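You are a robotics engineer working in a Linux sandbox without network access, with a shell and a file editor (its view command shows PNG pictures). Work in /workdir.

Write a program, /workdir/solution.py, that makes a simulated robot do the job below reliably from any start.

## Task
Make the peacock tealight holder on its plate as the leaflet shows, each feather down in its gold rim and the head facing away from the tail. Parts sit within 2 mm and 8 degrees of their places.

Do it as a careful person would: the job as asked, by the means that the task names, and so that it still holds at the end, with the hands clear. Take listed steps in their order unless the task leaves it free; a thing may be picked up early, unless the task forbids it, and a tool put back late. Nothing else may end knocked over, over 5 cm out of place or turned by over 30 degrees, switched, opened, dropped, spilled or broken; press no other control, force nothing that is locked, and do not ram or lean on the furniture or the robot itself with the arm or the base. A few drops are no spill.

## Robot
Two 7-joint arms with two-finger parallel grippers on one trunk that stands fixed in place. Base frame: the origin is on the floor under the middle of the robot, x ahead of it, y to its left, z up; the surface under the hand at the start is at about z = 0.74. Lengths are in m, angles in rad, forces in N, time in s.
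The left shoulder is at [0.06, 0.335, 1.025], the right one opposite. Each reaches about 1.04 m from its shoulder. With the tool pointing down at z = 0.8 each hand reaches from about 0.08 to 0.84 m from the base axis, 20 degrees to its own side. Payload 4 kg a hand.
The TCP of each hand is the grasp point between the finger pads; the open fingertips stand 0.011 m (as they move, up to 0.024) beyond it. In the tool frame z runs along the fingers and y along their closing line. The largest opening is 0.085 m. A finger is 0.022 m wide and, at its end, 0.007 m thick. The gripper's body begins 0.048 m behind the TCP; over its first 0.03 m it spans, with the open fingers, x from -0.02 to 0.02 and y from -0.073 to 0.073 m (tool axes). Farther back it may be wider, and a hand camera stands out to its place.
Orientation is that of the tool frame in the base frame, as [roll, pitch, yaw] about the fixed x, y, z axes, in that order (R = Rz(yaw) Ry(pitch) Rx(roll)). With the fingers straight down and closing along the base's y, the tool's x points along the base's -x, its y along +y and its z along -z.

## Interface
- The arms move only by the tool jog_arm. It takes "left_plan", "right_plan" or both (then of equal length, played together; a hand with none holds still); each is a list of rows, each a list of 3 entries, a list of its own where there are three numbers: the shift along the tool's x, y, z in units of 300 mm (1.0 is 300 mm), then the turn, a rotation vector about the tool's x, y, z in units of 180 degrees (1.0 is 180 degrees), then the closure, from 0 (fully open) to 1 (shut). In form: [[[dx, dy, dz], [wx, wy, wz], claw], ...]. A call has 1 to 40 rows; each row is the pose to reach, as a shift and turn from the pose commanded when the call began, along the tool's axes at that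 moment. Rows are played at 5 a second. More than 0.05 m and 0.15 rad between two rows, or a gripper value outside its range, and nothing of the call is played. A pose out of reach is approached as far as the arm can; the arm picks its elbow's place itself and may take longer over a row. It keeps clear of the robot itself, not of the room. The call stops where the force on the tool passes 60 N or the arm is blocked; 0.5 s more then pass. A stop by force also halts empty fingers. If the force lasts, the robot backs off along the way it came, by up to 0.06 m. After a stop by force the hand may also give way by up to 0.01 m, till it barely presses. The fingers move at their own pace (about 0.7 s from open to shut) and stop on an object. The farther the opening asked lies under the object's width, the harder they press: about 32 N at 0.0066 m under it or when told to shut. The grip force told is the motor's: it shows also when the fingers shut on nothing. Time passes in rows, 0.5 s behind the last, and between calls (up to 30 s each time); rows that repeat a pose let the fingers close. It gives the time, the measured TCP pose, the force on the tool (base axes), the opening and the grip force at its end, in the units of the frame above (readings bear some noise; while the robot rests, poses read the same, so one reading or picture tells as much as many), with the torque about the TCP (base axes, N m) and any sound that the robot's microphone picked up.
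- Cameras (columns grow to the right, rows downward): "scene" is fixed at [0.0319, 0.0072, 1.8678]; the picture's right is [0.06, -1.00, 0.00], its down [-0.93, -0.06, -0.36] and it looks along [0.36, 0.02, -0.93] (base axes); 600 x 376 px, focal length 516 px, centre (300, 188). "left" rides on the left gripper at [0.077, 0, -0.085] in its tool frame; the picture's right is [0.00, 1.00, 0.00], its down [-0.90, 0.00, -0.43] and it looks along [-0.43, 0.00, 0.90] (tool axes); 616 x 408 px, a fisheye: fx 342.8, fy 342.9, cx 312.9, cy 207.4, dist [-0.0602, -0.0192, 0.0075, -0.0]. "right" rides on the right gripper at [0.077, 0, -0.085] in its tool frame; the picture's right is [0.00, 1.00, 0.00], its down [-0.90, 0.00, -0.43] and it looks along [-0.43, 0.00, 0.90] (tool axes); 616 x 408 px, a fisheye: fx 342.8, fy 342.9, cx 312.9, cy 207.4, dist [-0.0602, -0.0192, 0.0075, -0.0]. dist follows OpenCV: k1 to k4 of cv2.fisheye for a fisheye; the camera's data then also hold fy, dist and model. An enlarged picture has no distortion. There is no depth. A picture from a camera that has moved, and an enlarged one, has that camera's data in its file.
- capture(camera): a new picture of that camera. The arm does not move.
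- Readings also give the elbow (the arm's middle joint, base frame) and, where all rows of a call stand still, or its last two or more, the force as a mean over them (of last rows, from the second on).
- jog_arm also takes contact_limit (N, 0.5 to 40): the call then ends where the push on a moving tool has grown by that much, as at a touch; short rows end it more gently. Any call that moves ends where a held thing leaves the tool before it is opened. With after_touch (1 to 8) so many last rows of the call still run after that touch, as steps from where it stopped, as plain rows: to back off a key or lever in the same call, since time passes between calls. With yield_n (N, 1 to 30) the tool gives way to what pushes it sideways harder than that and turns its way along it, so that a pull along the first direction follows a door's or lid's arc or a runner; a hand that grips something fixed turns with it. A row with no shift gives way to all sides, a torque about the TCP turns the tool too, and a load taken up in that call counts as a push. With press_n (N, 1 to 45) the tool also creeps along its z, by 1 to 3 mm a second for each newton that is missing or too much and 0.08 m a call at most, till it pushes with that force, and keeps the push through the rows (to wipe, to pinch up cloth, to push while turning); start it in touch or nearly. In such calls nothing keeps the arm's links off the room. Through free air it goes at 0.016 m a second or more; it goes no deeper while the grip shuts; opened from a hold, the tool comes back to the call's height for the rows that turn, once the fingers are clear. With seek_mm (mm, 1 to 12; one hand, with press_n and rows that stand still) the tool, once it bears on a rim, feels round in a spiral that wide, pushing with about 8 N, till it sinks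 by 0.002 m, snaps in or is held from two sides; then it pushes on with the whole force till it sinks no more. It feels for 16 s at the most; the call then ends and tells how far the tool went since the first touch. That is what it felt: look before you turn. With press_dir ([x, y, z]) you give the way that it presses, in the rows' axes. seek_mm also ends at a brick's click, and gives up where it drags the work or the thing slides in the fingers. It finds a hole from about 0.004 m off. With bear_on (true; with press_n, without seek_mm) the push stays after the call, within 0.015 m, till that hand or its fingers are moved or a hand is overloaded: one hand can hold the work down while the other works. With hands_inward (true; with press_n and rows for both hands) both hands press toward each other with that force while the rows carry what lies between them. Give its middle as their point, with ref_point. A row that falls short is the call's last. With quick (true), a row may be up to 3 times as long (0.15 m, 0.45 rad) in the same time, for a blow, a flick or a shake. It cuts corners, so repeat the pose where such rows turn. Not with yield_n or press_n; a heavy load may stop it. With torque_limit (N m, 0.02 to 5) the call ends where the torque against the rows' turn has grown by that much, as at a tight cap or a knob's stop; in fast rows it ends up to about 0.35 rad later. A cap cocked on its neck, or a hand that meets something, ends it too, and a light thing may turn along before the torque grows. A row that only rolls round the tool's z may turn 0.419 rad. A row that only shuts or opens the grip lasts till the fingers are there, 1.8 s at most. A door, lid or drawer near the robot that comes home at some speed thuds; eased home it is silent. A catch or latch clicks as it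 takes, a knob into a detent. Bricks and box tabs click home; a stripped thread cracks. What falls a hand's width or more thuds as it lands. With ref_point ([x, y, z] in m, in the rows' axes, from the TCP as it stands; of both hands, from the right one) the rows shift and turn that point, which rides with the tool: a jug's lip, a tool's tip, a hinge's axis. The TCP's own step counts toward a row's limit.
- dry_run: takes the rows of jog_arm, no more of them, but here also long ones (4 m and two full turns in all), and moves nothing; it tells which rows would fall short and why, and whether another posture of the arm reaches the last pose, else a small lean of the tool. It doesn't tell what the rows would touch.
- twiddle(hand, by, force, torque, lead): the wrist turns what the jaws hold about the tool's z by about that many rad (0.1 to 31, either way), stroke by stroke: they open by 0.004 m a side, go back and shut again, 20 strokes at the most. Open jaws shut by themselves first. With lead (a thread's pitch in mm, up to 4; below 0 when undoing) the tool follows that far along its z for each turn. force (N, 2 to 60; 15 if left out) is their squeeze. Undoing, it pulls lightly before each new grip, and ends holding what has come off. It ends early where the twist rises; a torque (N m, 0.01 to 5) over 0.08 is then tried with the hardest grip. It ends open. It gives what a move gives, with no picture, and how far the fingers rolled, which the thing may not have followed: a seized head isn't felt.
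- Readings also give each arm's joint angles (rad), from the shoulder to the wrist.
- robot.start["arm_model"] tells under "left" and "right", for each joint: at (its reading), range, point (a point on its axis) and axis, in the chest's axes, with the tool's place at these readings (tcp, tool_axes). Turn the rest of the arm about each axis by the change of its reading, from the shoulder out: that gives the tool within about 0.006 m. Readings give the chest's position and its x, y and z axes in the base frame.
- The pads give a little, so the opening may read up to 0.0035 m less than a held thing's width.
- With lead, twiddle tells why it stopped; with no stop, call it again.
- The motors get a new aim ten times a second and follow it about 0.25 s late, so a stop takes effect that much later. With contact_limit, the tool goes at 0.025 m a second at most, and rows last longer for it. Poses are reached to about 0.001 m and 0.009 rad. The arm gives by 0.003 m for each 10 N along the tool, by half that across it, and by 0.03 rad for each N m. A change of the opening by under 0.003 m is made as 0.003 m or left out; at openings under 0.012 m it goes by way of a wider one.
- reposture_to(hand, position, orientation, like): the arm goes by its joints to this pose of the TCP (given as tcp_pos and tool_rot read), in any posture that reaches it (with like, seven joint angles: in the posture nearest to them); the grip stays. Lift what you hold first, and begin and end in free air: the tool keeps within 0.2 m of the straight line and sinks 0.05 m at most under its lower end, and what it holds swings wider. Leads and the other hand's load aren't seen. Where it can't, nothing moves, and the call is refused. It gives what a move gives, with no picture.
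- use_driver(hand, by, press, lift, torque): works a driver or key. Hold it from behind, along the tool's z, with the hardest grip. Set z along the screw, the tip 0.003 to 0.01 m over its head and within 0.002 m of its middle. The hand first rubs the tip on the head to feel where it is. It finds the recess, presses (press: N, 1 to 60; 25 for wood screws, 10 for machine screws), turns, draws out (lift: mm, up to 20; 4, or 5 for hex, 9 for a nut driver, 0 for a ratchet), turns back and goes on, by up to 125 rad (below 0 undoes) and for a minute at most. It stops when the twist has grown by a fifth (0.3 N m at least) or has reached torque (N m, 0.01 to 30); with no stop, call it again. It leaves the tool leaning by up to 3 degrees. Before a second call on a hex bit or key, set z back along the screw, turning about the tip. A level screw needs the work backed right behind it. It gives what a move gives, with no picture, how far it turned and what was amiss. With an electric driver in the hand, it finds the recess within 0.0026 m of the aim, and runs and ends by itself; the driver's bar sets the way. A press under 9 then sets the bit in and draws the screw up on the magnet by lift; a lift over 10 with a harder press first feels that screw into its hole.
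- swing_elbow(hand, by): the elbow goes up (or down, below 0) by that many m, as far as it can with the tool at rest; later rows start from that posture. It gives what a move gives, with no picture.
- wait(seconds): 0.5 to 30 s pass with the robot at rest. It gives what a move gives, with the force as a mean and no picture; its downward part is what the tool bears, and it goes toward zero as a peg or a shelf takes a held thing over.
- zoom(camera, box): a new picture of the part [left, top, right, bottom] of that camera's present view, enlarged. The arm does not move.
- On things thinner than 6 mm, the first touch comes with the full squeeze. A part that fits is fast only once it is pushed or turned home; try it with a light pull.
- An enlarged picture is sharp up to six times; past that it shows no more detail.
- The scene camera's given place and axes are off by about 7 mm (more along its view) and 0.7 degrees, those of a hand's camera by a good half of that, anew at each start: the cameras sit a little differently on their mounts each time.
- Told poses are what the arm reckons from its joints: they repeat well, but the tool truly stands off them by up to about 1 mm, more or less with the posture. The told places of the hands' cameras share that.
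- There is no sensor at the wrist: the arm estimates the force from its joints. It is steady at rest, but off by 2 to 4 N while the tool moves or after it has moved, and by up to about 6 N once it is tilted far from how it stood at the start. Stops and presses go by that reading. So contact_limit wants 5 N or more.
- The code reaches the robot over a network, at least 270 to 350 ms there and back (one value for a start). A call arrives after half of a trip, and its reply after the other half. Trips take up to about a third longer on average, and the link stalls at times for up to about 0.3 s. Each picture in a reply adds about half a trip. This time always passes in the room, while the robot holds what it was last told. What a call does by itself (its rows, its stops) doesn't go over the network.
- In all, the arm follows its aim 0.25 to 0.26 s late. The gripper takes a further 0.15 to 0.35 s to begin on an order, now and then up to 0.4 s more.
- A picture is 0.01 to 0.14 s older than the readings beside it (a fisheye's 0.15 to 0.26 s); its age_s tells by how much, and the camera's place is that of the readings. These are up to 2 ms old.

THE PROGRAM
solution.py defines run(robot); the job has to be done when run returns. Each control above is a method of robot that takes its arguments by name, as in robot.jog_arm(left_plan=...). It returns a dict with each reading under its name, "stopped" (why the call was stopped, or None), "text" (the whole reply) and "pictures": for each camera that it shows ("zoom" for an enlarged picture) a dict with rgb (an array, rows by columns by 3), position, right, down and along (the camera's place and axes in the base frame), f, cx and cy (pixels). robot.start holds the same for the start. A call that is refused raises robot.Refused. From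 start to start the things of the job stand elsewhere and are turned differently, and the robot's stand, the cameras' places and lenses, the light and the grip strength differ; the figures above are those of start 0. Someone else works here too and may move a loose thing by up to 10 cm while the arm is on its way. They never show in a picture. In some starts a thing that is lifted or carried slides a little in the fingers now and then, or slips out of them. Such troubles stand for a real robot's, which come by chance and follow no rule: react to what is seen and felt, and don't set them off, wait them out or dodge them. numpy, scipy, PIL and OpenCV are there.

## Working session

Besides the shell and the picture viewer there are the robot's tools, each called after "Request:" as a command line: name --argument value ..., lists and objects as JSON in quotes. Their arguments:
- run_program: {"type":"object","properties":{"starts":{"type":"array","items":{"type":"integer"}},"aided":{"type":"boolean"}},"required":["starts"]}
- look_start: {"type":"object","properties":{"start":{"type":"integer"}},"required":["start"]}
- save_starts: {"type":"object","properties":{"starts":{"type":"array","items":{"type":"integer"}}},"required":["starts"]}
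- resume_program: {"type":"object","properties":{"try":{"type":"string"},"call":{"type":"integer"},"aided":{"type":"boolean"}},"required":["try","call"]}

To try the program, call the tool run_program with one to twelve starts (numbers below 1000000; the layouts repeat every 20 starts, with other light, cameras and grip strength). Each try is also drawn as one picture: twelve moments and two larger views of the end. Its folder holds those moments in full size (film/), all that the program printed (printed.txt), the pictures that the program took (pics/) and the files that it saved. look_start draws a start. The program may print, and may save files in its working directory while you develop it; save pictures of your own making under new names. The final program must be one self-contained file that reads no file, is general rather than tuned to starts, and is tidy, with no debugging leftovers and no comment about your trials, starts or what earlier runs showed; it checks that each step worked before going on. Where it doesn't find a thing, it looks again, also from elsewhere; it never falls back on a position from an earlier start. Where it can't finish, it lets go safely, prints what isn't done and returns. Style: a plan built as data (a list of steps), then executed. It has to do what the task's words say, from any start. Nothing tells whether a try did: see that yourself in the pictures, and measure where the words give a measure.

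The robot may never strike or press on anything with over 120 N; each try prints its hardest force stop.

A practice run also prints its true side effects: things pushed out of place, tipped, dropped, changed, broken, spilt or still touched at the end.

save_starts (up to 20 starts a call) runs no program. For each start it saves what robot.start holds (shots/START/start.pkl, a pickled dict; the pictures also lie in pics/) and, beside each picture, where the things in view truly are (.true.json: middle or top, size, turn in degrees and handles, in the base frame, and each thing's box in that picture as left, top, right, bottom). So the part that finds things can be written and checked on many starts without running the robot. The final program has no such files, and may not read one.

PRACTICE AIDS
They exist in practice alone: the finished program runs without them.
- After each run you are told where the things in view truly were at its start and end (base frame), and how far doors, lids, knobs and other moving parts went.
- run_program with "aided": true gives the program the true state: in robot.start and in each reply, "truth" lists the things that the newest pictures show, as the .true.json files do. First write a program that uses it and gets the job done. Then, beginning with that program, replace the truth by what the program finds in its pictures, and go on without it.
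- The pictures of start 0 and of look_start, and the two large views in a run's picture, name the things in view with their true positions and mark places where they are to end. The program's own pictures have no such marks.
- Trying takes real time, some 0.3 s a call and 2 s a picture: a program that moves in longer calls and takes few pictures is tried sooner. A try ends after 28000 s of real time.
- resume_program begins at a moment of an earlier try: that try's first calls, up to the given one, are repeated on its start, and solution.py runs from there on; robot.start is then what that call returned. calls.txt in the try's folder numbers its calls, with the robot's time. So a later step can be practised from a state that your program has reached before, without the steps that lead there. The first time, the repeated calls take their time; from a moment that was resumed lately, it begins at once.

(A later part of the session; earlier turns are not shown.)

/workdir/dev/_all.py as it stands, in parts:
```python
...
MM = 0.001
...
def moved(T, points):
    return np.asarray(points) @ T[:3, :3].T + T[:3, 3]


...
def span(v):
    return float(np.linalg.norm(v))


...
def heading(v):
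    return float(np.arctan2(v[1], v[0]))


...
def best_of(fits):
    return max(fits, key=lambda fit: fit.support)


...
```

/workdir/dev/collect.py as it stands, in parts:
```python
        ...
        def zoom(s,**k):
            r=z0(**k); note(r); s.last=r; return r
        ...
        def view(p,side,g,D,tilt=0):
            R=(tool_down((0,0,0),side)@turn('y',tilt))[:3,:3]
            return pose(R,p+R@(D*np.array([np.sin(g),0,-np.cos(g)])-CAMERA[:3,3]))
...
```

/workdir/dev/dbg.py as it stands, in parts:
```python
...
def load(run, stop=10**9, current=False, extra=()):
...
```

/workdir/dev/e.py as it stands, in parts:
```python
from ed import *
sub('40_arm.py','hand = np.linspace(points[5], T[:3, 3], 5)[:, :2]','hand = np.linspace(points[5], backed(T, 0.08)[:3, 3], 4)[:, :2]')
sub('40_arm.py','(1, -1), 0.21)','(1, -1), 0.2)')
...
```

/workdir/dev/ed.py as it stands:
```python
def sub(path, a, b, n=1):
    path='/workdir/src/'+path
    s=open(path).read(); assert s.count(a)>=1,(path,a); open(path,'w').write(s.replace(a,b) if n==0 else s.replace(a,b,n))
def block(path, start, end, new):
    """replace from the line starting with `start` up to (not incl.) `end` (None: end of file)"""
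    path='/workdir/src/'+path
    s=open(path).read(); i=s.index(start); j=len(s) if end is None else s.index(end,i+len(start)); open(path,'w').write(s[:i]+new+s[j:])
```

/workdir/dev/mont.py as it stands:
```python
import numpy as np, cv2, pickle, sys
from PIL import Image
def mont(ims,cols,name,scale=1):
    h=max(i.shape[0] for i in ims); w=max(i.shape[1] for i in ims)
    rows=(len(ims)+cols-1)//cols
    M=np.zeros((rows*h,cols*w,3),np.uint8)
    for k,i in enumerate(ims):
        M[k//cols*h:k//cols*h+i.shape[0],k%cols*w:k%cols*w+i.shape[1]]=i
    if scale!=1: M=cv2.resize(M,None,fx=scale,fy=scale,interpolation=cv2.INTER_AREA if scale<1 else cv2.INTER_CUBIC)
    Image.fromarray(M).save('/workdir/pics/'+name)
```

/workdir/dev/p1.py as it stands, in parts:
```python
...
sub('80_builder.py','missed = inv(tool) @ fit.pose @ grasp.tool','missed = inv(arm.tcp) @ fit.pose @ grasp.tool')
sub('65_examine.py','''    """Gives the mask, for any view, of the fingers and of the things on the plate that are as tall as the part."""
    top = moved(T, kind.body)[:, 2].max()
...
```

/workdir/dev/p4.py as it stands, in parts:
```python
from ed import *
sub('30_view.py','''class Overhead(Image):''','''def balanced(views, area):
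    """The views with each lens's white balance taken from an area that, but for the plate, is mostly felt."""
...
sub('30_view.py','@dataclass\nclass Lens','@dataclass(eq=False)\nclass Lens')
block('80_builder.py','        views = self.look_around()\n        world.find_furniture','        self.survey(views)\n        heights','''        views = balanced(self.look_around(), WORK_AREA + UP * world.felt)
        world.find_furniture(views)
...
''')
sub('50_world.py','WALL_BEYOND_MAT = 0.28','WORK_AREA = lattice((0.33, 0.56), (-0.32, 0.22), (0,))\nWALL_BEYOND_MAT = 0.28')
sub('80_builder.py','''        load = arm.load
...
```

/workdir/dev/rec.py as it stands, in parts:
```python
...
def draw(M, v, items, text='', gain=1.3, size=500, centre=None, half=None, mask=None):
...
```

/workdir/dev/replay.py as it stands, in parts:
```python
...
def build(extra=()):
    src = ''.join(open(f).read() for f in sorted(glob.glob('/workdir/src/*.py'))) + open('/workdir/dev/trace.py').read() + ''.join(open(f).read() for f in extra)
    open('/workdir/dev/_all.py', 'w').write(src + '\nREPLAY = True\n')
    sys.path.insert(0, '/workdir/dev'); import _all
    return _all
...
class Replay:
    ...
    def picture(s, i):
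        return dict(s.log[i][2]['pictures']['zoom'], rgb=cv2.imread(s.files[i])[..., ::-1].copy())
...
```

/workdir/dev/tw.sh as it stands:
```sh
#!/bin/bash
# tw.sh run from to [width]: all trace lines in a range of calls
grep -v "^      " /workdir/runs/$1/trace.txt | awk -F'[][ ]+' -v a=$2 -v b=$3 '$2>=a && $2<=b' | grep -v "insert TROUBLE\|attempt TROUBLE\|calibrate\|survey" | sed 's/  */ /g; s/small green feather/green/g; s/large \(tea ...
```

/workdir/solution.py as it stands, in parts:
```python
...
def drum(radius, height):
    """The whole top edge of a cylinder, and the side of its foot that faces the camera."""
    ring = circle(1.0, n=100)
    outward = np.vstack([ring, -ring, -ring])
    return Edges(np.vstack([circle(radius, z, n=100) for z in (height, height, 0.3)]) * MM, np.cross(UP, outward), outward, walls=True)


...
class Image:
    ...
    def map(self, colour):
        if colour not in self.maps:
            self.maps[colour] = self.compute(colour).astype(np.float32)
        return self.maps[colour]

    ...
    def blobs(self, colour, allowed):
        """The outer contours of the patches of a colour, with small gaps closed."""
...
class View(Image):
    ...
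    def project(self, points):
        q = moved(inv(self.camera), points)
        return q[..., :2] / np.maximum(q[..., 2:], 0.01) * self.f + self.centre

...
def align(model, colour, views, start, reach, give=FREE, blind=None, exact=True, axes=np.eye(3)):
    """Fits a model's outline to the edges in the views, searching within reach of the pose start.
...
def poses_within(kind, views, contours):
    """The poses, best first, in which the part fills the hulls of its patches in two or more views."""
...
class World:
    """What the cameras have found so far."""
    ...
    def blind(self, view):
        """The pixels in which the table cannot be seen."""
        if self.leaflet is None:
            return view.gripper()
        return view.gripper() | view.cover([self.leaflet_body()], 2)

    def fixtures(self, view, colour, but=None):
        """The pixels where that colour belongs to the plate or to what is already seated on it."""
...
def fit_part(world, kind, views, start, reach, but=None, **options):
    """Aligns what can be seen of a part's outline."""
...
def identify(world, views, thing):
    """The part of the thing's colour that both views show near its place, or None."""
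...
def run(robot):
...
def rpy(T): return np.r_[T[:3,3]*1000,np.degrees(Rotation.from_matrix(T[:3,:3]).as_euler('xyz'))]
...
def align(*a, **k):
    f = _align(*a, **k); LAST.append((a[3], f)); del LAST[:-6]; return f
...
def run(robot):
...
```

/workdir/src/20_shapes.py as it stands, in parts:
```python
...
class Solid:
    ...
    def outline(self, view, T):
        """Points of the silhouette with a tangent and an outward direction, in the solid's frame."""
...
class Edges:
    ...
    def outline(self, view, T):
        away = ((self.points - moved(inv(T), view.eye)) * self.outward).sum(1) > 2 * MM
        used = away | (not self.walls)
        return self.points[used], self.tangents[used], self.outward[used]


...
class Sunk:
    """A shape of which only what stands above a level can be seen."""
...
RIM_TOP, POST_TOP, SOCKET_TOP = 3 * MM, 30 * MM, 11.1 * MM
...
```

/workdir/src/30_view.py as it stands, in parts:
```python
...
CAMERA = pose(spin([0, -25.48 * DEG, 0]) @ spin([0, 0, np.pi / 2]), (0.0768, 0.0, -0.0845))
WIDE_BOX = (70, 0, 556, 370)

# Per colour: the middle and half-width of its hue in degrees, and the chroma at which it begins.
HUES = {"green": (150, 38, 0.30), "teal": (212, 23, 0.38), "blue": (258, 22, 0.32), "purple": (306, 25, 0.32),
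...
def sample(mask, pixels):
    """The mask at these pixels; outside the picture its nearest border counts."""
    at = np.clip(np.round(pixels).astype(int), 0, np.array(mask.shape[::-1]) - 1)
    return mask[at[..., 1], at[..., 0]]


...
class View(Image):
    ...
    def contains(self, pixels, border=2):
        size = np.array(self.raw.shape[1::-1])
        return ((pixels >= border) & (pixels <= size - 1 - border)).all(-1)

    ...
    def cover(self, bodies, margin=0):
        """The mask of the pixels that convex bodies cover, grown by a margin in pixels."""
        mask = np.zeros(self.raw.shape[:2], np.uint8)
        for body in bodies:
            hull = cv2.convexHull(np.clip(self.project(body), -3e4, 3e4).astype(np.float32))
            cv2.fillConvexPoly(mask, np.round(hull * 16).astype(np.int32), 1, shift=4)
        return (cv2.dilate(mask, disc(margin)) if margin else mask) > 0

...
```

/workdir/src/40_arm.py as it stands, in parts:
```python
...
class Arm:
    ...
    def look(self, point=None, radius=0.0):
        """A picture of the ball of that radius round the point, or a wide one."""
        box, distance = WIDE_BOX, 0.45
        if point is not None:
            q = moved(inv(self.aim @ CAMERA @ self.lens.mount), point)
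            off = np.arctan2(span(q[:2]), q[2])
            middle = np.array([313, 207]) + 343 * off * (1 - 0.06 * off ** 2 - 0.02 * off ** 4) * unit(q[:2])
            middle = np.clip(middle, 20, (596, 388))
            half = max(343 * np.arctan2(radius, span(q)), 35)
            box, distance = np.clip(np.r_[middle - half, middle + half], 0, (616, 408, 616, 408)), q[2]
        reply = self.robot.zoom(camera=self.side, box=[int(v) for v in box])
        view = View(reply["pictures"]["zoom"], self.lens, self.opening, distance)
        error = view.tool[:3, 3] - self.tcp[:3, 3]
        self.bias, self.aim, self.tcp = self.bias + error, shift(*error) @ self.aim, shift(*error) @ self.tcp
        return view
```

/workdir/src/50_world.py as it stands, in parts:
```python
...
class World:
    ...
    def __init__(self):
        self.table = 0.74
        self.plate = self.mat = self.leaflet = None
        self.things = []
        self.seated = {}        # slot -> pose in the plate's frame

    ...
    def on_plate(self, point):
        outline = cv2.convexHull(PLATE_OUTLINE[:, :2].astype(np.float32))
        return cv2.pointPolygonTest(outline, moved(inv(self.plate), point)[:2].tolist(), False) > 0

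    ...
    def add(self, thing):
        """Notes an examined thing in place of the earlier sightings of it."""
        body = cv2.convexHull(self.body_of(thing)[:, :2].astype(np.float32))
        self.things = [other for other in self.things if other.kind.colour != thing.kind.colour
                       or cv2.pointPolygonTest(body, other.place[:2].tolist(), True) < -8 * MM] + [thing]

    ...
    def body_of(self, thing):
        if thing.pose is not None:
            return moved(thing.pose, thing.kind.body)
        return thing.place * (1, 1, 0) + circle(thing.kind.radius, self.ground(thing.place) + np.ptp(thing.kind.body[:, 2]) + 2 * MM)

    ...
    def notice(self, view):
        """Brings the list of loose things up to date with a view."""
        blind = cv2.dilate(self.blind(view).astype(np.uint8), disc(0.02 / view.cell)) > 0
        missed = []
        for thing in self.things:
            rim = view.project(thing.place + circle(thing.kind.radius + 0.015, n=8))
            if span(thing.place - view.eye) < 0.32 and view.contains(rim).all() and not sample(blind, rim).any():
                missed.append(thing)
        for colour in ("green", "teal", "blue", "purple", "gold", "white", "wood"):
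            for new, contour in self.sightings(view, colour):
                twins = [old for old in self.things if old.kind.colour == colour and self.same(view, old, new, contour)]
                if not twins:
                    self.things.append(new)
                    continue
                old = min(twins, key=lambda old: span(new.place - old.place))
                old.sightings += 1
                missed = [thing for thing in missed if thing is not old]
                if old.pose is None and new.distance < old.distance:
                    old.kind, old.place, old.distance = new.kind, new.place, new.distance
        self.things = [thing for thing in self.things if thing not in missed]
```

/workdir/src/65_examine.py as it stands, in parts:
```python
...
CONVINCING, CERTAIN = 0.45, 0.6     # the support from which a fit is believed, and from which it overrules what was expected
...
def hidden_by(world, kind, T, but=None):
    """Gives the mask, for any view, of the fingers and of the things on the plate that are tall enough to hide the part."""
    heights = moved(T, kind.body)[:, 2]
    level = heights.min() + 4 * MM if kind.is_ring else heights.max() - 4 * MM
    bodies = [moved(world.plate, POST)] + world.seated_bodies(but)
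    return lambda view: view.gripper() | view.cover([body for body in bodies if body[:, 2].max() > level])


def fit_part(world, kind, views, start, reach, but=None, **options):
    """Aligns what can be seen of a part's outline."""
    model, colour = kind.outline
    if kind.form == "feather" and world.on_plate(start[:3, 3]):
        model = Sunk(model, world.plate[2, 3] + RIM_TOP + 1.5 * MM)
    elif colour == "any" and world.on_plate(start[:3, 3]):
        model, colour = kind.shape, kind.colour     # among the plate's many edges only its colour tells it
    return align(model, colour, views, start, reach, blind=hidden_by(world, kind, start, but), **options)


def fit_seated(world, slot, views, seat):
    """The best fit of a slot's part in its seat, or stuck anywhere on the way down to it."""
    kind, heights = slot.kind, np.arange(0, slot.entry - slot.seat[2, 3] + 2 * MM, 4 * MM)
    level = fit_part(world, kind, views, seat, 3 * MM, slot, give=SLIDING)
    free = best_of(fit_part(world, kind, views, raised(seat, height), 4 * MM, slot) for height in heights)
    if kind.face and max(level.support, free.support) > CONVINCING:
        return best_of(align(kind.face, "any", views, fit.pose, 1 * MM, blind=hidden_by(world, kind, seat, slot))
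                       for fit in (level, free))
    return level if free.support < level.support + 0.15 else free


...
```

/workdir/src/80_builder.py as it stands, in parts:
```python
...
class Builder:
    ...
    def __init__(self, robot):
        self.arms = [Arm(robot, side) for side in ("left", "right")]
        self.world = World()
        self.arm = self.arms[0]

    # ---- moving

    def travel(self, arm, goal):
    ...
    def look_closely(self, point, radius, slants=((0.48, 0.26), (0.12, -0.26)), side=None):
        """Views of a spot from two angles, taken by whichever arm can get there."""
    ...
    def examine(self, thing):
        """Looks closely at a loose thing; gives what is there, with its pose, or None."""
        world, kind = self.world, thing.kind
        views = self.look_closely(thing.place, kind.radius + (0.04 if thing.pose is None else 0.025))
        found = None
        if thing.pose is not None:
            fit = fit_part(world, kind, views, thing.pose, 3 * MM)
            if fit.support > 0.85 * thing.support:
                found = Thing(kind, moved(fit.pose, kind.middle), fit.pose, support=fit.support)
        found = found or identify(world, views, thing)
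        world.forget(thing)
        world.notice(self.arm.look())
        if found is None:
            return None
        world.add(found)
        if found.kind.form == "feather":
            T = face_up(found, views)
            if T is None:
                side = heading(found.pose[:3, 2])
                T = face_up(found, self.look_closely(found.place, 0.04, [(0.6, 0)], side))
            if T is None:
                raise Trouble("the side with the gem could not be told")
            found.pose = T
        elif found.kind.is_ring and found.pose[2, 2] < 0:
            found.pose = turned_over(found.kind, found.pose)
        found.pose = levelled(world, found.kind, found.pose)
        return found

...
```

View /workdir/pics/m.png

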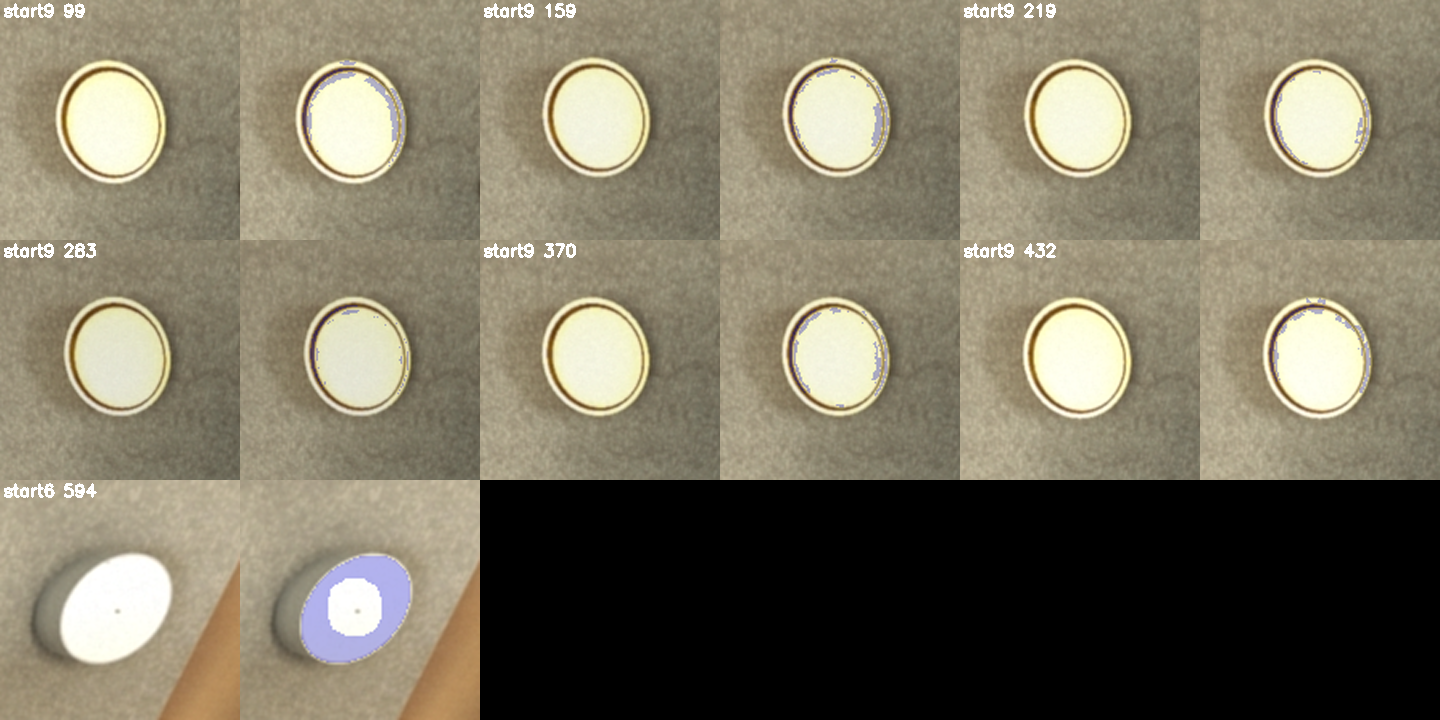

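```bash
cd /workdir/dev && cat > ex.py <<'E'
"""ex.py run [last call]: replays a try with its own program and stores the inputs of every identify() in runs/X/idents.pkl"""
import sys, importlib.util
from rec import *
def record(run, stop):
    spec = importlib.util.spec_from_file_location('old', f'/workdir/runs/{run}/solution.py'); M = importlib.util.module_from_spec(spec); sys.modules['old']=M; spec.loader.exec_module(M); M.REPLAY = True
    R=Replay(run,stop); f=M.identify; out=[]; pic=R.picture; R.picture=lambda i: dict(pic(i),index=i)
    def g(w,vs,t):
        r=f(w,vs,t)
        out.append(dict(run=run,call=R.i,kind=t.kind.name,place=t.place,found=r and (r.kind.name,r.pose,r.support),
            views=[(v.picture['index'], v.lens.mount, v.lens.grey, v.lens.lift, v.opening, v.distance) for v in vs],
            plate=w.plate,mat=w.mat,leaflet=w.leaflet,table=w.table,seated={str(s):T for s,T in w.seated.items()}))
        return r
    M.identify=g
    try: M.run(R)
    except End as e: print(e)
    pickle.dump(out,open(f'/workdir/runs/{run}/idents.pkl','wb'))
def idents(*runs): return [a for run in runs for a in pickle.load(open(f'/workdir/runs/{run}/idents.pkl','rb'))]
def world_of(M,a):
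    w=M.World(); w.plate,w.table=a['plate'],a['table']; w.mat,w.leaflet=a.get('mat'),a.get('leaflet')
    w.seated={s:a['seated'][str(s)] for s in M.PLAN if str(s) in a['seated']}; return w
if __name__=='__main__': record(sys.argv[1],int(sys.argv[2]) if len(sys.argv)>2 else 10**9)
E
(python ex.py 020_start15 740 >/dev/null; python ex.py 020_start0 > /dev/null) & (python ex.py 020_start9 480 >/dev/null;  python ex.py 020_start6 > /dev/null); wait
cat > e1.py <<'E'
from ex import *
from mont import mont
M=build(); ims=[]
for a in [a for a in idents('020_start15') if a['kind']=='candle cup'][:3]:
    w=world_of(M,a); vs=views(M,a); kind=M.CUP
    cs=[]
    for v in vs:
        c=v.blobs('gold',~w.blind(v)&~w.fixtures(v,'gold')); aim=v.project(a['place']).tolist()
        cs.append(sorted(c,key=lambda c:-cv2.pointPolygonTest(cv2.convexHull(c),aim,True))[0])
    P=M.poses_within(kind,vs,cs)
    for m,T in P[:4]:
        f=M.fit_part(w,kind,vs,T,3*M.MM); f2=M.align(kind.shape,'gold',vs,T,3*M.MM); f3=M.align(M.drum(22.3,20.5),'any',vs,f2.pose,1.5*M.MM)
        print(round(m*1000,2),M.rpy(T),round(f.support,2),M.rpy(f.pose),round(f2.support,2),M.rpy(f2.pose),round(f3.support,2))
    T=P[0][1]
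    for v in vs:
        ims.append(draw(M,v,[(kind.shape,T),(kind.detail[0],T)],'',size=400,centre=a['place'],half=0.05,gain=1.3))
        ims.append(draw(M,v,[],'',size=400,centre=a['place'],half=0.05,gain=1.3,mask=v.map('gold')>.5))
mont(ims[:8],4,'m.png')
E
python e1.py
```

```text
0.17 [ 546.4 -507.2  748.9    1.8   27.     3.5] 0.31 [ 544.9 -507.3  749.4    4.9   29.8    9.6] 0.9 [ 546.1 -507.2  749.3    3.7   27.9    6.9] 0.74
0.57 [ 556.  -508.8  747.1   -8.6  -23.9    0.3] 0.14 [ 556.9 -508.7  747.2  -12.8  -26.4    3.3] 0.55 [ 556.  -508.2  746.    -9.6  -22.4    4.4] 0.46
0.64 [ 553.5 -513.4  751.8  -37.5   -9.4   12.3] 0.14 [ 556.6 -511.1  750.   -29.4  -20.1   20.8] 0.5 [ 553.5 -512.9  750.2  -34.1    6.4   32.2] 0.37
0.71 [ 554.1 -502.9  750.4   21.1  -17.7   -1.2] 0.14 [ 557.  -505.9  750.4   14.6  -27.   -14.9] 0.55 [ 553.9 -502.6  749.4   18.5  -21.2   12.1] 0.46
0.32 [ 546.7 -506.9  748.7    2.6   27.3    3.3] 0.33 [ 545.4 -507.   749.6   -8.1   29.4  -15.7] 0.74 [ 547.  -506.7  749.     2.3   25.3    1.6] 0.56
0.69 [ 556.7 -509.9  750.3  -19.5  -27.2    8.9] 0.07 [ 557.2 -512.4  750.4  -14.3  -33.7  -14.3] 0.46 [ 556.  -508.6  747.9   -8.2  -23.5   -5.9] 0.44
0.71 [ 556.8 -506.4  747.1    2.   -25.9    0.3] 0.14 [ 551.7 -510.2  737.7   -5.5   -4.9  -12.9] 0.46 [ 556.4 -505.8  747.4    3.9  -24.9   11.6] 0.47
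0.8 [ 553.3 -502.3  751.9   26.1   -9.2   -2.7] 0.11 [ 554.1 -502.4  753.4   27.5  -12.8   -2.4] 0.43 [ 552.9 -502.3  753.1   26.3   -8.2   -3. ] 0.38
0.24 [ 546.7 -507.   748.3    1.6   27.2    2.4] 0.01 [ 545.2 -507.1  749.3  -12.1   28.4  -23.5] 0.81 [ 546.3 -507.   748.7  -12.8   25.2  -28.6] 0.68
0.71 [ 556.3 -510.4  750.3  -20.3  -27.1    6.1] 0.05 [ 557.4 -510.6  751.5  -20.7  -28.3    9.7] 0.46 [ 555.6 -509.2  748.3   -9.1  -23.5   -8.4] 0.44
0.71 [ 556.6 -505.9  747.2    6.9  -25.7   -0.5] 0.07 [ 554.7 -511.1  743.6   -2.5  -18.6  -31.7] 0.43 [ 556.1 -505.8  747.8    8.7  -23.1   -2.3] 0.46
0.77 [ 553.5 -502.6  751.7   25.5  -11.6   -2.6] 0.09 [ 555.1 -503.3  751.4   23.8  -16.8   -4.8] 0.43 [ 554.1 -501.9  750.5   22.9  -24.3   15.3] 0.42
```

View /workdir/pics/m.png

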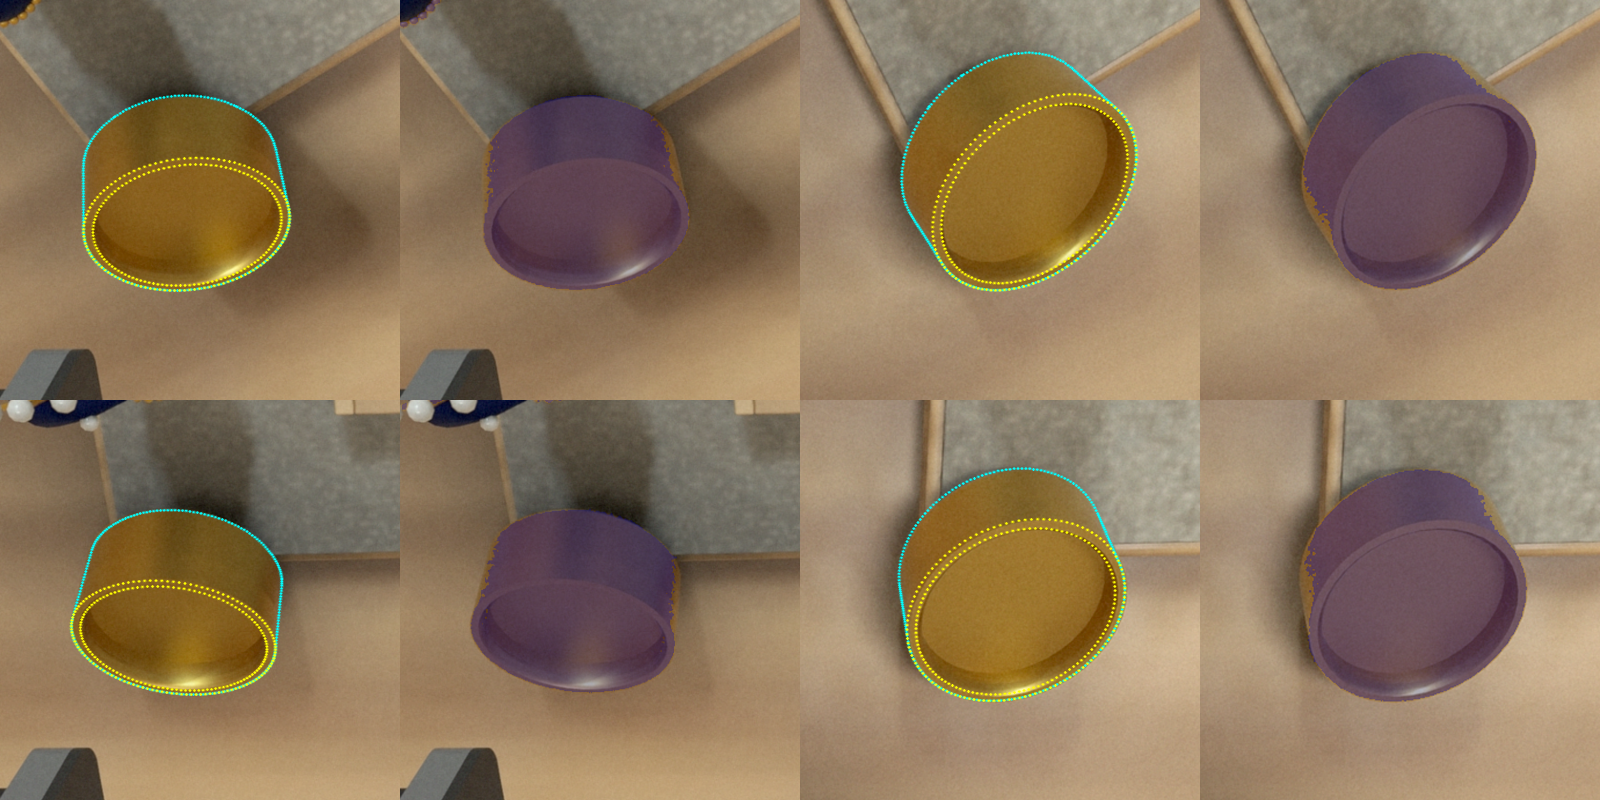

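```bash
cd /workdir/dev && python - <<'E'
from ed import *
block('65_examine.py','def fit_part(','def fit_seated','''def fit_part(world, kind, views, start, reach, but=None, **options):
    """Aligns what can be seen of a part's outline."""
    model, colour = kind.outline
    blind = hidden_by(world, kind, start, but)
    if kind.form == "feather" and world.on_plate(start[:3, 3]):
        model = Sunk(model, world.plate[2, 3] + RIM_TOP + 1.5 * MM)
    elif colour == "any" and world.on_plate(start[:3, 3]):
        model, colour = kind.shape, kind.colour     # among the plate's many edges only its colour tells it
    fit = align(model, colour, views, start, reach, blind=blind, **options)
    if colour == "shine" and fit.support < CERTAIN:     # a rim only shines while it is about level
        fit = best_of([fit, align(kind.shape, kind.colour, views, start, reach, blind=blind, **options)])
    return fit


''')
sub('40_arm.py','''        box, distance = WIDE_BOX, 0.45
''','''        box, distance = WIDE_BOX, 1.06 * (moved(self.aim, CAMERA[:3, 3])[2] - TABLE_GUESS)
''')
sub('30_view.py','''WIDE_BOX = (70, 0, 556, 370)
''','''WIDE_BOX = (70, 0, 556, 370)
TABLE_GUESS = 0.74
''')
sub('50_world.py','self.table = 0.74','self.table = TABLE_GUESS')
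sub('50_world.py','''            if span(thing.place - view.eye) < 0.32 and view.contains(rim).all() and not sample(blind, rim).any():
                missed.append(thing)
''','''            if span(thing.place - view.eye) < 0.32 and view.contains(rim).all() and not sample(blind, rim).any():
                spot = view.cover([self.body_of(thing)])
                if np.maximum(view.map(thing.kind.colour), view.map("white"))[spot].mean() < 0.15:      # glare is white
                    missed.append(thing)
''')
sub('80_builder.py','''        views = self.look_closely(thing.place, kind.radius + (0.04 if thing.pose is None else 0.025))
        found = None
''','''        side = heading(self.arm.aim[:3, 0]) + 2.1 if span((thing.place - self.puzzle)[:2]) < 0.03 else None
        views = self.look_closely(thing.place, kind.radius + (0.04 if thing.pose is None else 0.025), side=side)
        found = None
''')
sub('80_builder.py','''        if found is None:
            return None
        world.add(found)
''','''        if found is None:
            self.puzzle = thing.place
            return None
        world.add(found)
''')
sub('80_builder.py','''        self.arm = self.arms[0]

''','''        self.arm = self.arms[0]
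        self.puzzle = np.zeros(3)       # where a close look last failed; the next one there is from another side

''')
E
cat lg.py; python lg.py 020_start16 52 58 | cut -c1-260;  python lg.py 020_start9 51 57 | cut -c1-260
```

```text
"""lg.py run from to [word]: calls with the readings of the arm at work and the truth of a named thing"""
import sys; from replay import *
np.set_printoptions(precision=1,suppress=True,linewidth=200)
L=Replay(sys.argv[1]).log; side='right'
for i in range(int(sys.argv[2]),int(sys.argv[3])):
    n,k,r=L[i]
    side=k.get('hand') or k.get('camera') or ('left' if 'left_plan' in k else 'right')
    if isinstance(r,str): print(i,n,'REFUSED'); continue
    if side+'_tcp_pos' not in r: continue
    rows=k.get(side+'_plan'); ts=r.get('truth') or []; ts=ts['things'] if isinstance(ts,dict) else ts
    p=np.array(r[side+'_tcp_pos'])
    t=min([t for t in ts if len(sys.argv)>4 and sys.argv[4] in t['name']],key=lambda t:np.linalg.norm(t['centre']-p),default=None)
    print(i,n[:4],side[0],f'{len(rows)}r o{(1-rows[-1][2])*85.3:.1f}' if rows else '',p*1e3,'w%.1f'%(r[side+'_gripper_width']*1e3),'g',r.get(side+'_gripper_force'),r[side+'_wrist_force'],(r['stopped'] or '')[:45],t and (np.array(t['centre'])*1e3,t['tilt'],t['yaw']) or '')
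52 jog_ r 1r o85.3 [ 412.6 -237.   776.5] w85.1 g 0.1 [0.0, -0.9, 0.5]  
53 jog_ r 2r o23.0 [ 412.6 -237.2  776.7] w22.9 g 0.0 [-0.1, -0.9, 0.6]  
55 jog_ r 1r o23.0 [ 401.2 -237.   770.8] w22.9 g 0.1 [1.7, 0.0, -0.7]  
56 jog_ r 6r o23.0 [ 399.3 -236.6  769.5] w22.9 g 0.1 [0.4, 0.4, 2.5] stopped in row 4 (right hand): the force on t 
57 jog_ r 1r o23.0 [ 423.5 -236.6  783.1] w22.9 g 0.2 [1.9, -0.6, -0.9]  
51 jog_ r 1r o85.3 [309.  105.6 776.7] w85.2 g 0.1 [-0.9, -1.0, -1.1]  
52 jog_ r 2r o23.0 [308.9 105.2 776.5] w22.8 g 0.1 [-0.7, -1.0, -1.3]  
54 jog_ r 1r o23.0 [299.5 106.3 770.9] w22.8 g 0.1 [-0.5, -0.7, -1.0]  
55 jog_ r 6r o23.0 [291.3 106.9 767.6] w22.8 g 0.0 [-2.1, 0.1, 0.8] stopped in row 5 (right hand): the force on t 
56 jog_ r 1r o23.0 [317.  104.7 780.5] w22.8 g 0.0 [0.1, -0.6, -0.9]  
```

```bash
cd /workdir/dev && python lg.py 020_start16 52 66 green | cut -c1-260;  python lg.py 020_start9 51 64 green | cut -c1-260; ./tw.sh 020_start16 20 80 220; grep -m1 survey /workdir/runs/020_start16/trace.txt | cut -c1-200
```

```text
52 jog_ r 1r o85.3 [ 412.6 -237.   776.5] w85.1 g 0.1 [0.0, -0.9, 0.5]  (array([ 419., -170.,  757.]), 0, 126.0)
53 jog_ r 2r o23.0 [ 412.6 -237.2  776.7] w22.9 g 0.0 [-0.1, -0.9, 0.6]  (array([ 419., -170.,  757.]), 0, 126.0)
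55 jog_ r 1r o23.0 [ 401.2 -237.   770.8] w22.9 g 0.1 [1.7, 0.0, -0.7]  (array([ 419., -170.,  757.]), 0, 126.0)
56 jog_ r 6r o23.0 [ 399.3 -236.6  769.5] w22.9 g 0.1 [0.4, 0.4, 2.5] stopped in row 4 (right hand): the force on t (array([ 419., -170.,  757.]), 0, 126.0)
57 jog_ r 1r o23.0 [ 423.5 -236.6  783.1] w22.9 g 0.2 [1.9, -0.6, -0.9]  (array([ 419., -170.,  757.]), 0, 126.0)
58 jog_ r 1r o23.0 [ 424.  -237.   803.5] w22.9 g 0.1 [0.9, -1.2, -0.4]  (array([ 419., -170.,  757.]), 0, 126.0)
59 repo r  [ 407.7 -121.8  857.4] w22.9 g 0.1 [1.1, -1.5, -0.1]  (array([ 419., -170.,  757.]), 0, 126.0)
60 jog_ r 2r o85.3 [ 407.7 -121.3  857.5] w84.7 g 0.0 [0.8, -0.3, -1.2]  (array([ 419., -170.,  757.]), 0, 126.0)
62 repo r  [ 471.2 -223.1  875.3] w84.7 g 0.1 [2.6, 1.3, -0.2]  (array([ 419., -170.,  757.]), 0, 126.0)
65 repo r  [ 417.  -167.4  804.8] w84.7 g 0.1 [1.2, -0.7, 1.4]  (array([ 419., -170.,  757.]), 0, 126.0)
51 jog_ r 1r o85.3 [309.  105.6 776.7] w85.2 g 0.1 [-0.9, -1.0, -1.1]  (array([380., 268., 757.]), 0, -155.0)
52 jog_ r 2r o23.0 [308.9 105.2 776.5] w22.8 g 0.1 [-0.7, -1.0, -1.3]  (array([380., 268., 757.]), 0, -155.0)
54 jog_ r 1r o23.0 [299.5 106.3 770.9] w22.8 g 0.1 [-0.5, -0.7, -1.0]  (array([380., 268., 757.]), 0, -155.0)
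55 jog_ r 6r o23.0 [291.3 106.9 767.6] w22.8 g 0.0 [-2.1, 0.1, 0.8] stopped in row 5 (right hand): the force on t (array([380., 268., 757.]), 0, -155.0)
56 jog_ r 1r o23.0 [317.  104.7 780.5] w22.8 g 0.0 [0.1, -0.6, -0.9]  (array([380., 268., 757.]), 0, -155.0)
57 jog_ r 1r o23.0 [316.8 105.2 800.3] w22.8 g 0.0 [-0.6, -0.2, -1.4]  (array([380., 268., 757.]), 0, -155.0)
58 repo r  [353.5 306.5 877.7] w22.8 g 0.1 [0.0, -1.1, -1.2]  (array([380., 268., 757.]), 0, -155.0)
59 jog_ r 1r o23.0 [353.5 306.7 858.2] w22.8 g 0.1 [-0.6, 0.2, 0.2]  (array([380., 268., 757.]), 0, -155.0)
60 jog_ r 2r o85.3 [353.3 306.8 857.6] w85.2 g 0.0 [-0.6, 0.1, 0.4]  (array([380., 268., 757.]), 0, -155.0)
62 repo r  [452.2 239.5 876.2] w85.2 g 0.1 [0.2, -1.4, -0.4]  (array([380., 268., 757.]), 0, -155.0)
[ 46 154] ex right blue [ 586.4 -466.1 782.6 -53.5 73.7 -108.9] s0.60 n1 mid [ 589.3 -472.4 778.2] TRUE peacock head [ 593. -471. 791.] yaw107 tilt0 
[ 51 159] ex right green [ 369.3 -236.5 751.4 -180. -0. -179.9] s0.99 n1 mid [ 365.6 -236.5 745.5] TRUE small green [ 419. -170. 757.] yaw126 tilt0 
[ 51 159] choose_grasp right w16 gap3.5 lean120 cost51.7 [-17.1 0. -11.3 0. 60. 0. ] tool [ 386.5 -236.5 762.7 -179.9 -60. -179.9] 
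[ 57 172] STOPPED jog_arm stopped in row 4 (right hand): the force on the tool changed by as much as was asked; the commanded pose now lies on the row's line, as far along as the tool got
[ 58 173] pick TROUBLE the fingers did not close on the green
[ 65 184] ex right green [ 415.7 -166.8 751.1 0. -0. -54.2] s1.00 n1 mid [ 417.9 -169.8 756.7] TRUE small green [ 419. -170. 757.] yaw126 tilt0 
[ 65 184] choose_grasp right w16 gap3.5 lean0 cost-1.8 [ 0. 0. 28.7 180. 0. 180. ] tool [ 415.7 -166.8 779.8 180. 0. 125.8] 
[ 72 196] ml s0.92 d[ 0.5 -0.2] yaw-0.6 mid [-3.6 -0.2 23.1] TRUE small green [-5. 0.9 23.5] yaw-1 tilt0 
[ 73 198] pick opening 14.7 F 18.1 load [ 0.1 0.2 29. 180. 0. -179.4] 
[ 76 202] ml s1.00 d[-0.2 0. ] yaw-0.4 mid [-3.8 -0.2 23.1] TRUE small green [-4.9 1.3 23.5] yaw-1 tilt0 
[ 76 202] tp True s0.99/219 d[ 1.4 -0.3 -0. 0. 0. 0.1] 
[ 78 204] ml s1.00 d[-0.2 0. ] yaw-0.6 mid [-3.8 -0.2 23.1] TRUE small green [-4.8 1. 23.3] yaw-1 tilt0 
[ 78 204] tp True s0.96/175 d[ 0.1 -0. -0. 0. 0. 0. ] 
[ 78 204] line_up True off [ 0.4 -0. 5.2 -0. 0. -0.3] aim-tcp [-0.1 0.4 0.1] 
[ 80 207] ml s1.00 d[0.1 0.1] yaw-1.0 mid [-3.5 -0.1 23.1] TRUE small green [-4.9 0.8 23.4] yaw-1 tilt0 
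[ 80 207] insert True off [-0.1 0.3 0.3 -0. 0. -0.7] force [ 2. -0.2 1.1] 
[  21     64] survey plate [ 596. -176.  763.    0.    0. -176.] mat [ 542.3 -176.2  751.     0.    -0.    -0.6] leaflet [ 736.3 -202.6  740.     0.     0.     1.5] grey [array([157., 154., 137.]), ar
```

```bash
cd /workdir/dev && python - <<'E'
from replay import *
for run,a,b in (('020_start16',52,58),('020_start9',51,57)):
    R=Replay(run); print(R.start['arm_model']['right']['range'])
    for i in range(a,b):
        n,k,r=R.log[i]
        if 'right_joint angles' in r: print(i,n,r['right_joint angles'],r['right_tool_rot'],r['right_ft_torque'],r['right_elbow'],r['time'])
    print(R.log[b-2][2]['text'])
E
ls /workdir/runs/020_start16/pics | head -30
```

```text
[[-3.05433, 3.05433], [-2.19911, 2.19911], [-3.05433, 3.05433], [0.03491, 2.53073], [-3.05433, 3.05433], [-2.04204, 2.04204], [-3.05433, 3.05433]]
52 jog_arm [0.0, 1.306, -0.344, 1.059, 0.089, 1.84, 2.829] [-3.136, -1.051, 3.138] [0.34, 0.06, 0.27] [0.465, -0.3361, 1.1371] 166.8
53 jog_arm [0.0, 1.304, -0.344, 1.061, 0.089, 1.84, 2.829] [-3.137, -1.049, 3.136] [0.34, 0.06, 0.27] [0.465, -0.336, 1.1379] 168.8
55 jog_arm [-0.005, 1.297, -0.347, 1.115, 0.093, 1.794, 2.824] [-3.137, -1.049, 3.136] [0.38, 0.14, 0.1] [0.4638, -0.338, 1.141] 170.3
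56 jog_arm [-0.009, 1.288, -0.349, 1.134, 0.093, 1.773, 2.82] [-3.136, -1.038, 3.134] [0.17, -0.06, 0.27] [0.463, -0.339, 1.144] 172.0
57 jog_arm [0.002, 1.309, -0.353, 1.014, 0.094, 1.874, 2.826] [-3.137, -1.042, 3.136] [0.21, 0.5, 0.05] [0.466, -0.335, 1.136] 173.1
time: 172.0
left_tcp_pos: [0.3292, 0.5195, 1.09]
left_tool_rot: [3.141, 0.004, -1.569]
left_wrist_force: [-1.0, -1.8, 1.3]
left_ft_torque: [0.29, -0.32, -0.13]
left_gripper_width: 0.0851
left_gripper_force: 0.0
left_joint angles: [-0.459, 0.038, 0.166, 1.679, -0.003, 1.422, 2.194]
left_elbow: [0.0729, 0.3421, 1.4451]
right_tcp_pos: [0.3993, -0.2366, 0.7695]
right_tool_rot: [-3.136, -1.038, 3.134]
right_wrist_force: [0.4, 0.4, 2.5]
right_ft_torque: [0.17, -0.06, 0.27]
right_gripper_width: 0.0229
right_gripper_force: 0.1
right_joint angles: [-0.009, 1.288, -0.349, 1.134, 0.093, 1.773, 2.82]
right_elbow: [0.463, -0.339, 1.144]
right joints allow a turn about the tool's z of: [6.283, -0.698]
chest position: [-0.0002, 0.0001, 1.0247]
chest axes: [[1.0, 0.0, 0.0001], [0.0, 1.0, 0.0], [-0.0001, 0.0, 1.0]]
stopped in row 4 (right hand): the force on the tool changed by as much as was asked; the commanded pose now lies on the row's line, as far along as the tool got
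[[-3.05433, 3.05433], [-2.19911, 2.19911], [-3.05433, 3.05433], [0.03491, 2.53073], [-3.05433, 3.05433], [-2.04204, 2.04204], [-3.05433, 3.05433]]
51 jog_arm [0.646, 1.356, -0.073, 0.857, -0.6, 1.77, 2.494] [-3.103, -1.059, 3.016] [0.31, 0.2, 0.05] [0.3911, -0.087, 1.1149] 202.8
52 jog_arm [0.646, 1.354, -0.072, 0.86, -0.6, 1.768, 2.496] [-3.101, -1.058, 3.012] [0.35, 0.27, 0.05] [0.3909, -0.0871, 1.116] 204.8
54 jog_arm [0.656, 1.354, -0.077, 0.885, -0.595, 1.745, 2.506] [-3.101, -1.06, 3.023] [0.19, 0.34, -0.05] [0.3888, -0.0841, 1.1159] 206.5
55 jog_arm [0.663, 1.344, -0.082, 0.92, -0.593, 1.716, 2.513] [-3.101, -1.054, 3.025] [0.16, 0.08, 0.0] [0.3859, -0.0821, 1.1199] 208.4
56 jog_arm [0.639, 1.368, -0.084, 0.81, -0.585, 1.803, 2.478] [-3.098, -1.057, 3.021] [0.37, 0.35, 0.01] [0.394, -0.0889, 1.1101] 209.5
time: 208.4
left_tcp_pos: [0.3307, 0.5209, 1.0909]
left_tool_rot: [-3.14, 0.002, -1.569]
left_wrist_force: [0.5, 0.2, -2.6]
left_ft_torque: [-0.06, -0.05, 0.08]
left_gripper_width: 0.0852
left_gripper_force: 0.1
left_joint angles: [-0.459, 0.042, 0.168, 1.674, -0.007, 1.426, 2.196]
left_elbow: [0.0741, 0.3429, 1.445]
right_tcp_pos: [0.2913, 0.1069, 0.7676]
right_tool_rot: [-3.101, -1.054, 3.025]
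right_wrist_force: [-2.1, 0.1, 0.8]
right_ft_torque: [0.16, 0.08, 0.0]
right_gripper_width: 0.0228
right_gripper_force: 0.0
right_joint angles: [0.663, 1.344, -0.082, 0.92, -0.593, 1.716, 2.513]
right_elbow: [0.3859, -0.0821, 1.1199]
right joints allow a turn about the tool's z of: [5.76, -1.222]
chest position: [0.0, 0.0, 1.0248]
chest axes: [[1.0, 0.0, 0.0], [0.0, 1.0, 0.0], [0.0, 0.0, 1.0]]
stopped in row 5 (right hand): the force on the tool changed by as much as was asked; the commanded pose now lies on the row's line, as far along as the tool got
000_left.json
000_left.png
000_right.json
000_right.png
000_scene.json
000_scene.png
007_zoom.json
007_zoom.png
010_zoom.json
010_zoom.png
012_zoom.json
012_zoom.png
015_zoom.json
015_zoom.png
020_zoom.json
020_zoom.png
022_zoom.json
022_zoom.png
025_zoom.json
025_zoom.png
027_zoom.json
027_zoom.png
030_zoom.json
030_zoom.png
032_zoom.json
032_zoom.png
035_zoom.json
035_zoom.png
036_zoom.json
036_zoom.png
```

```bash
cd /workdir && cat runs/020_start16/calls.txt | sed -n 52,60p | cut -c1-200; cat > solution.py <<'E'
import numpy as np, cv2
def run(robot):
    s=robot.start; print(s['right_tcp_pos'],s['right_wrist_force'])
    c=1-0.023/0.0853
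    for i in range(9):
        r=robot.jog_arm(right_plan=[[[0,0,0.002/0.3],[0,0,0],c]]*3)
        print(i,r['right_tcp_pos'],r['right_tool_rot'],r['right_wrist_force'],r['right_ft_torque'],r['right_gripper_width'],r['stopped'])
        if i in (2,8): robot.zoom(camera='right',box=[200,150,420,370]); robot.zoom(camera='scene',box=[330,130,470,270])
        if np.linalg.norm(r['right_wrist_force'])>25: break
E
```

```text
52 165.7 s reposture_to
53 166.8 s jog_arm
54 168.8 s jog_arm
55 169.1 s zoom
56 170.3 s jog_arm
57 172.0 s jog_arm
58 173.1 s jog_arm
59 174.2 s jog_arm
60 178.5 s reposture_to
```

Request:
resume_program --try "020_start16" --call 56

```text
start 16: the program ran to its end; ended at 185 s after 13 calls; force stops 0; side effects: diya plate is still touched; picture: runs/021_start16/film.png
truly, at the start (base frame, m): peacock plate middle [0.579, -0.177, 0.772], turned 94.0 degrees; purple silk bangle middle [0.396, -0.375, 0.756], turned 129.0 degrees; gold silk bangle middle [0.456, -0.494, 0.756], turned 49.0 degrees; purple silk bangle middle [0.577, -0.567, 0.745], turned 29.0 degrees; candle cup middle [0.545, -0.37, 0.761], turned -90.0 degrees; tealight middle [0.656, -0.407, 0.759], turned 25.0 degrees; peacock head middle [0.593, -0.471, 0.791], turned 107.0 degrees; large teal feather middle [0.644, 0.004, 0.757], turned -17.0 degrees; large blue feather middle [0.787, 0.058, 0.746], turned 56.0 degrees; large teal feather middle [0.592, 0.227, 0.746], turned 9.0 degrees; large blue feather middle [0.417, -0.089, 0.757], turned 7.0 degrees; large teal feather middle [0.639, 0.199, 0.746], turned 155.0 degrees; large blue feather middle [0.536, 0.127, 0.757], turned -153.0 degrees; large teal feather middle [0.462, 0.059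, 0.757], turned -92.0 degrees; small green feather middle [0.415, -0.048, 0.757], turned -169.0 degrees; small green feather middle [0.419, -0.17, 0.757], turned 126.0 degrees
truly, at the end (base frame, m): peacock plate middle [0.574, -0.179, 0.772], turned 92.0 degrees; purple silk bangle middle [0.396, -0.375, 0.756], turned 129.0 degrees; gold silk bangle middle [0.456, -0.494, 0.756], turned 49.0 degrees; purple silk bangle middle [0.577, -0.567, 0.745], turned 29.0 degrees; candle cup middle [0.545, -0.37, 0.761], turned -90.0 degrees; tealight middle [0.656, -0.407, 0.759], turned 25.0 degrees; peacock head middle [0.593, -0.471, 0.791], turned 107.0 degrees; large teal feather middle [0.644, 0.004, 0.757], turned -17.0 degrees; large blue feather middle [0.787, 0.058, 0.746], turned 56.0 degrees; large teal feather middle [0.592, 0.227, 0.746], turned 9.0 degrees; large blue feather middle [0.417, -0.089, 0.757], turned 7.0 degrees; large teal feather middle [0.639, 0.199, 0.746], turned 155.0 degrees; large blue feather middle [0.536, 0.127, 0.757], turned -153.0 degrees; large teal feather middle [0.462, 0.059, 0.757], turned -92.0 degrees; small green feather middle [0.415, -0.048, 0.757], turned -169.0 degrees; small green feather middle [0.419, -0.17, 0.757], turned 126.0 degrees
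[0.4012, -0.237, 0.7707] [1.7, 0.0, -0.7]
0 [0.4003, -0.2373, 0.7702] [-3.137, -1.044, 3.138] [0.9, 1.4, 2.2] [0.25, -0.23, 0.32] 0.0229 None
1 [0.399, -0.2368, 0.7696] [-3.136, -1.04, 3.136] [1.4, -0.3, 1.3] [0.37, -0.16, 0.01] 0.0229 None
2 [0.3979, -0.2368, 0.7692] [-3.138, -1.035, 3.138] [3.3, -1.0, 3.2] [0.36, -0.31, -0.04] 0.0229 None
3 [0.3972, -0.2367, 0.7688] [-3.138, -1.03, 3.138] [4.6, -0.9, 3.2] [0.41, -0.24, -0.06] 0.0229 None
4 [0.3962, -0.2366, 0.7679] [-3.138, -1.024, 3.138] [6.4, 0.4, 4.9] [0.36, -0.37, 0.07] 0.0229 None
5 [0.3947, -0.2367, 0.7679] [-3.138, -1.023, 3.138] [6.9, 1.2, 5.9] [0.28, -0.35, 0.25] 0.0229 None
6 [0.3936, -0.2364, 0.7671] [-3.138, -1.016, 3.137] [7.2, 0.1, 7.0] [0.36, -0.47, 0.16] 0.0229 None
7 [0.3922, -0.2364, 0.7665] [-3.14, -1.012, 3.138] [7.4, 0.8, 8.0] [0.38, -0.54, 0.28] 0.0229 None
8 [0.3912, -0.2363, 0.7664] [-3.14, -1.008, 3.138] [7.6, 0.2, 8.8] [0.4, -0.57, 0.19] 0.0229 None
```

```bash
cd /workdir/runs/021_start16; ls . film pics | head -60
```

```text
.:
calls.txt
film
film.png
pics
printed.txt
solution.py

film:
00_0s.png
01_13s.png
02_19s.png
03_40s.png
04_61s.png
05_93s.png
06_108s.png
07_130s.png
08_141s.png
09_159s.png
10_169s.png
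11_185s.png

pics:
076_zoom.json
076_zoom.png
077_zoom.json
077_zoom.png
085_zoom.json
085_zoom.png
086_zoom.json
086_zoom.png
```

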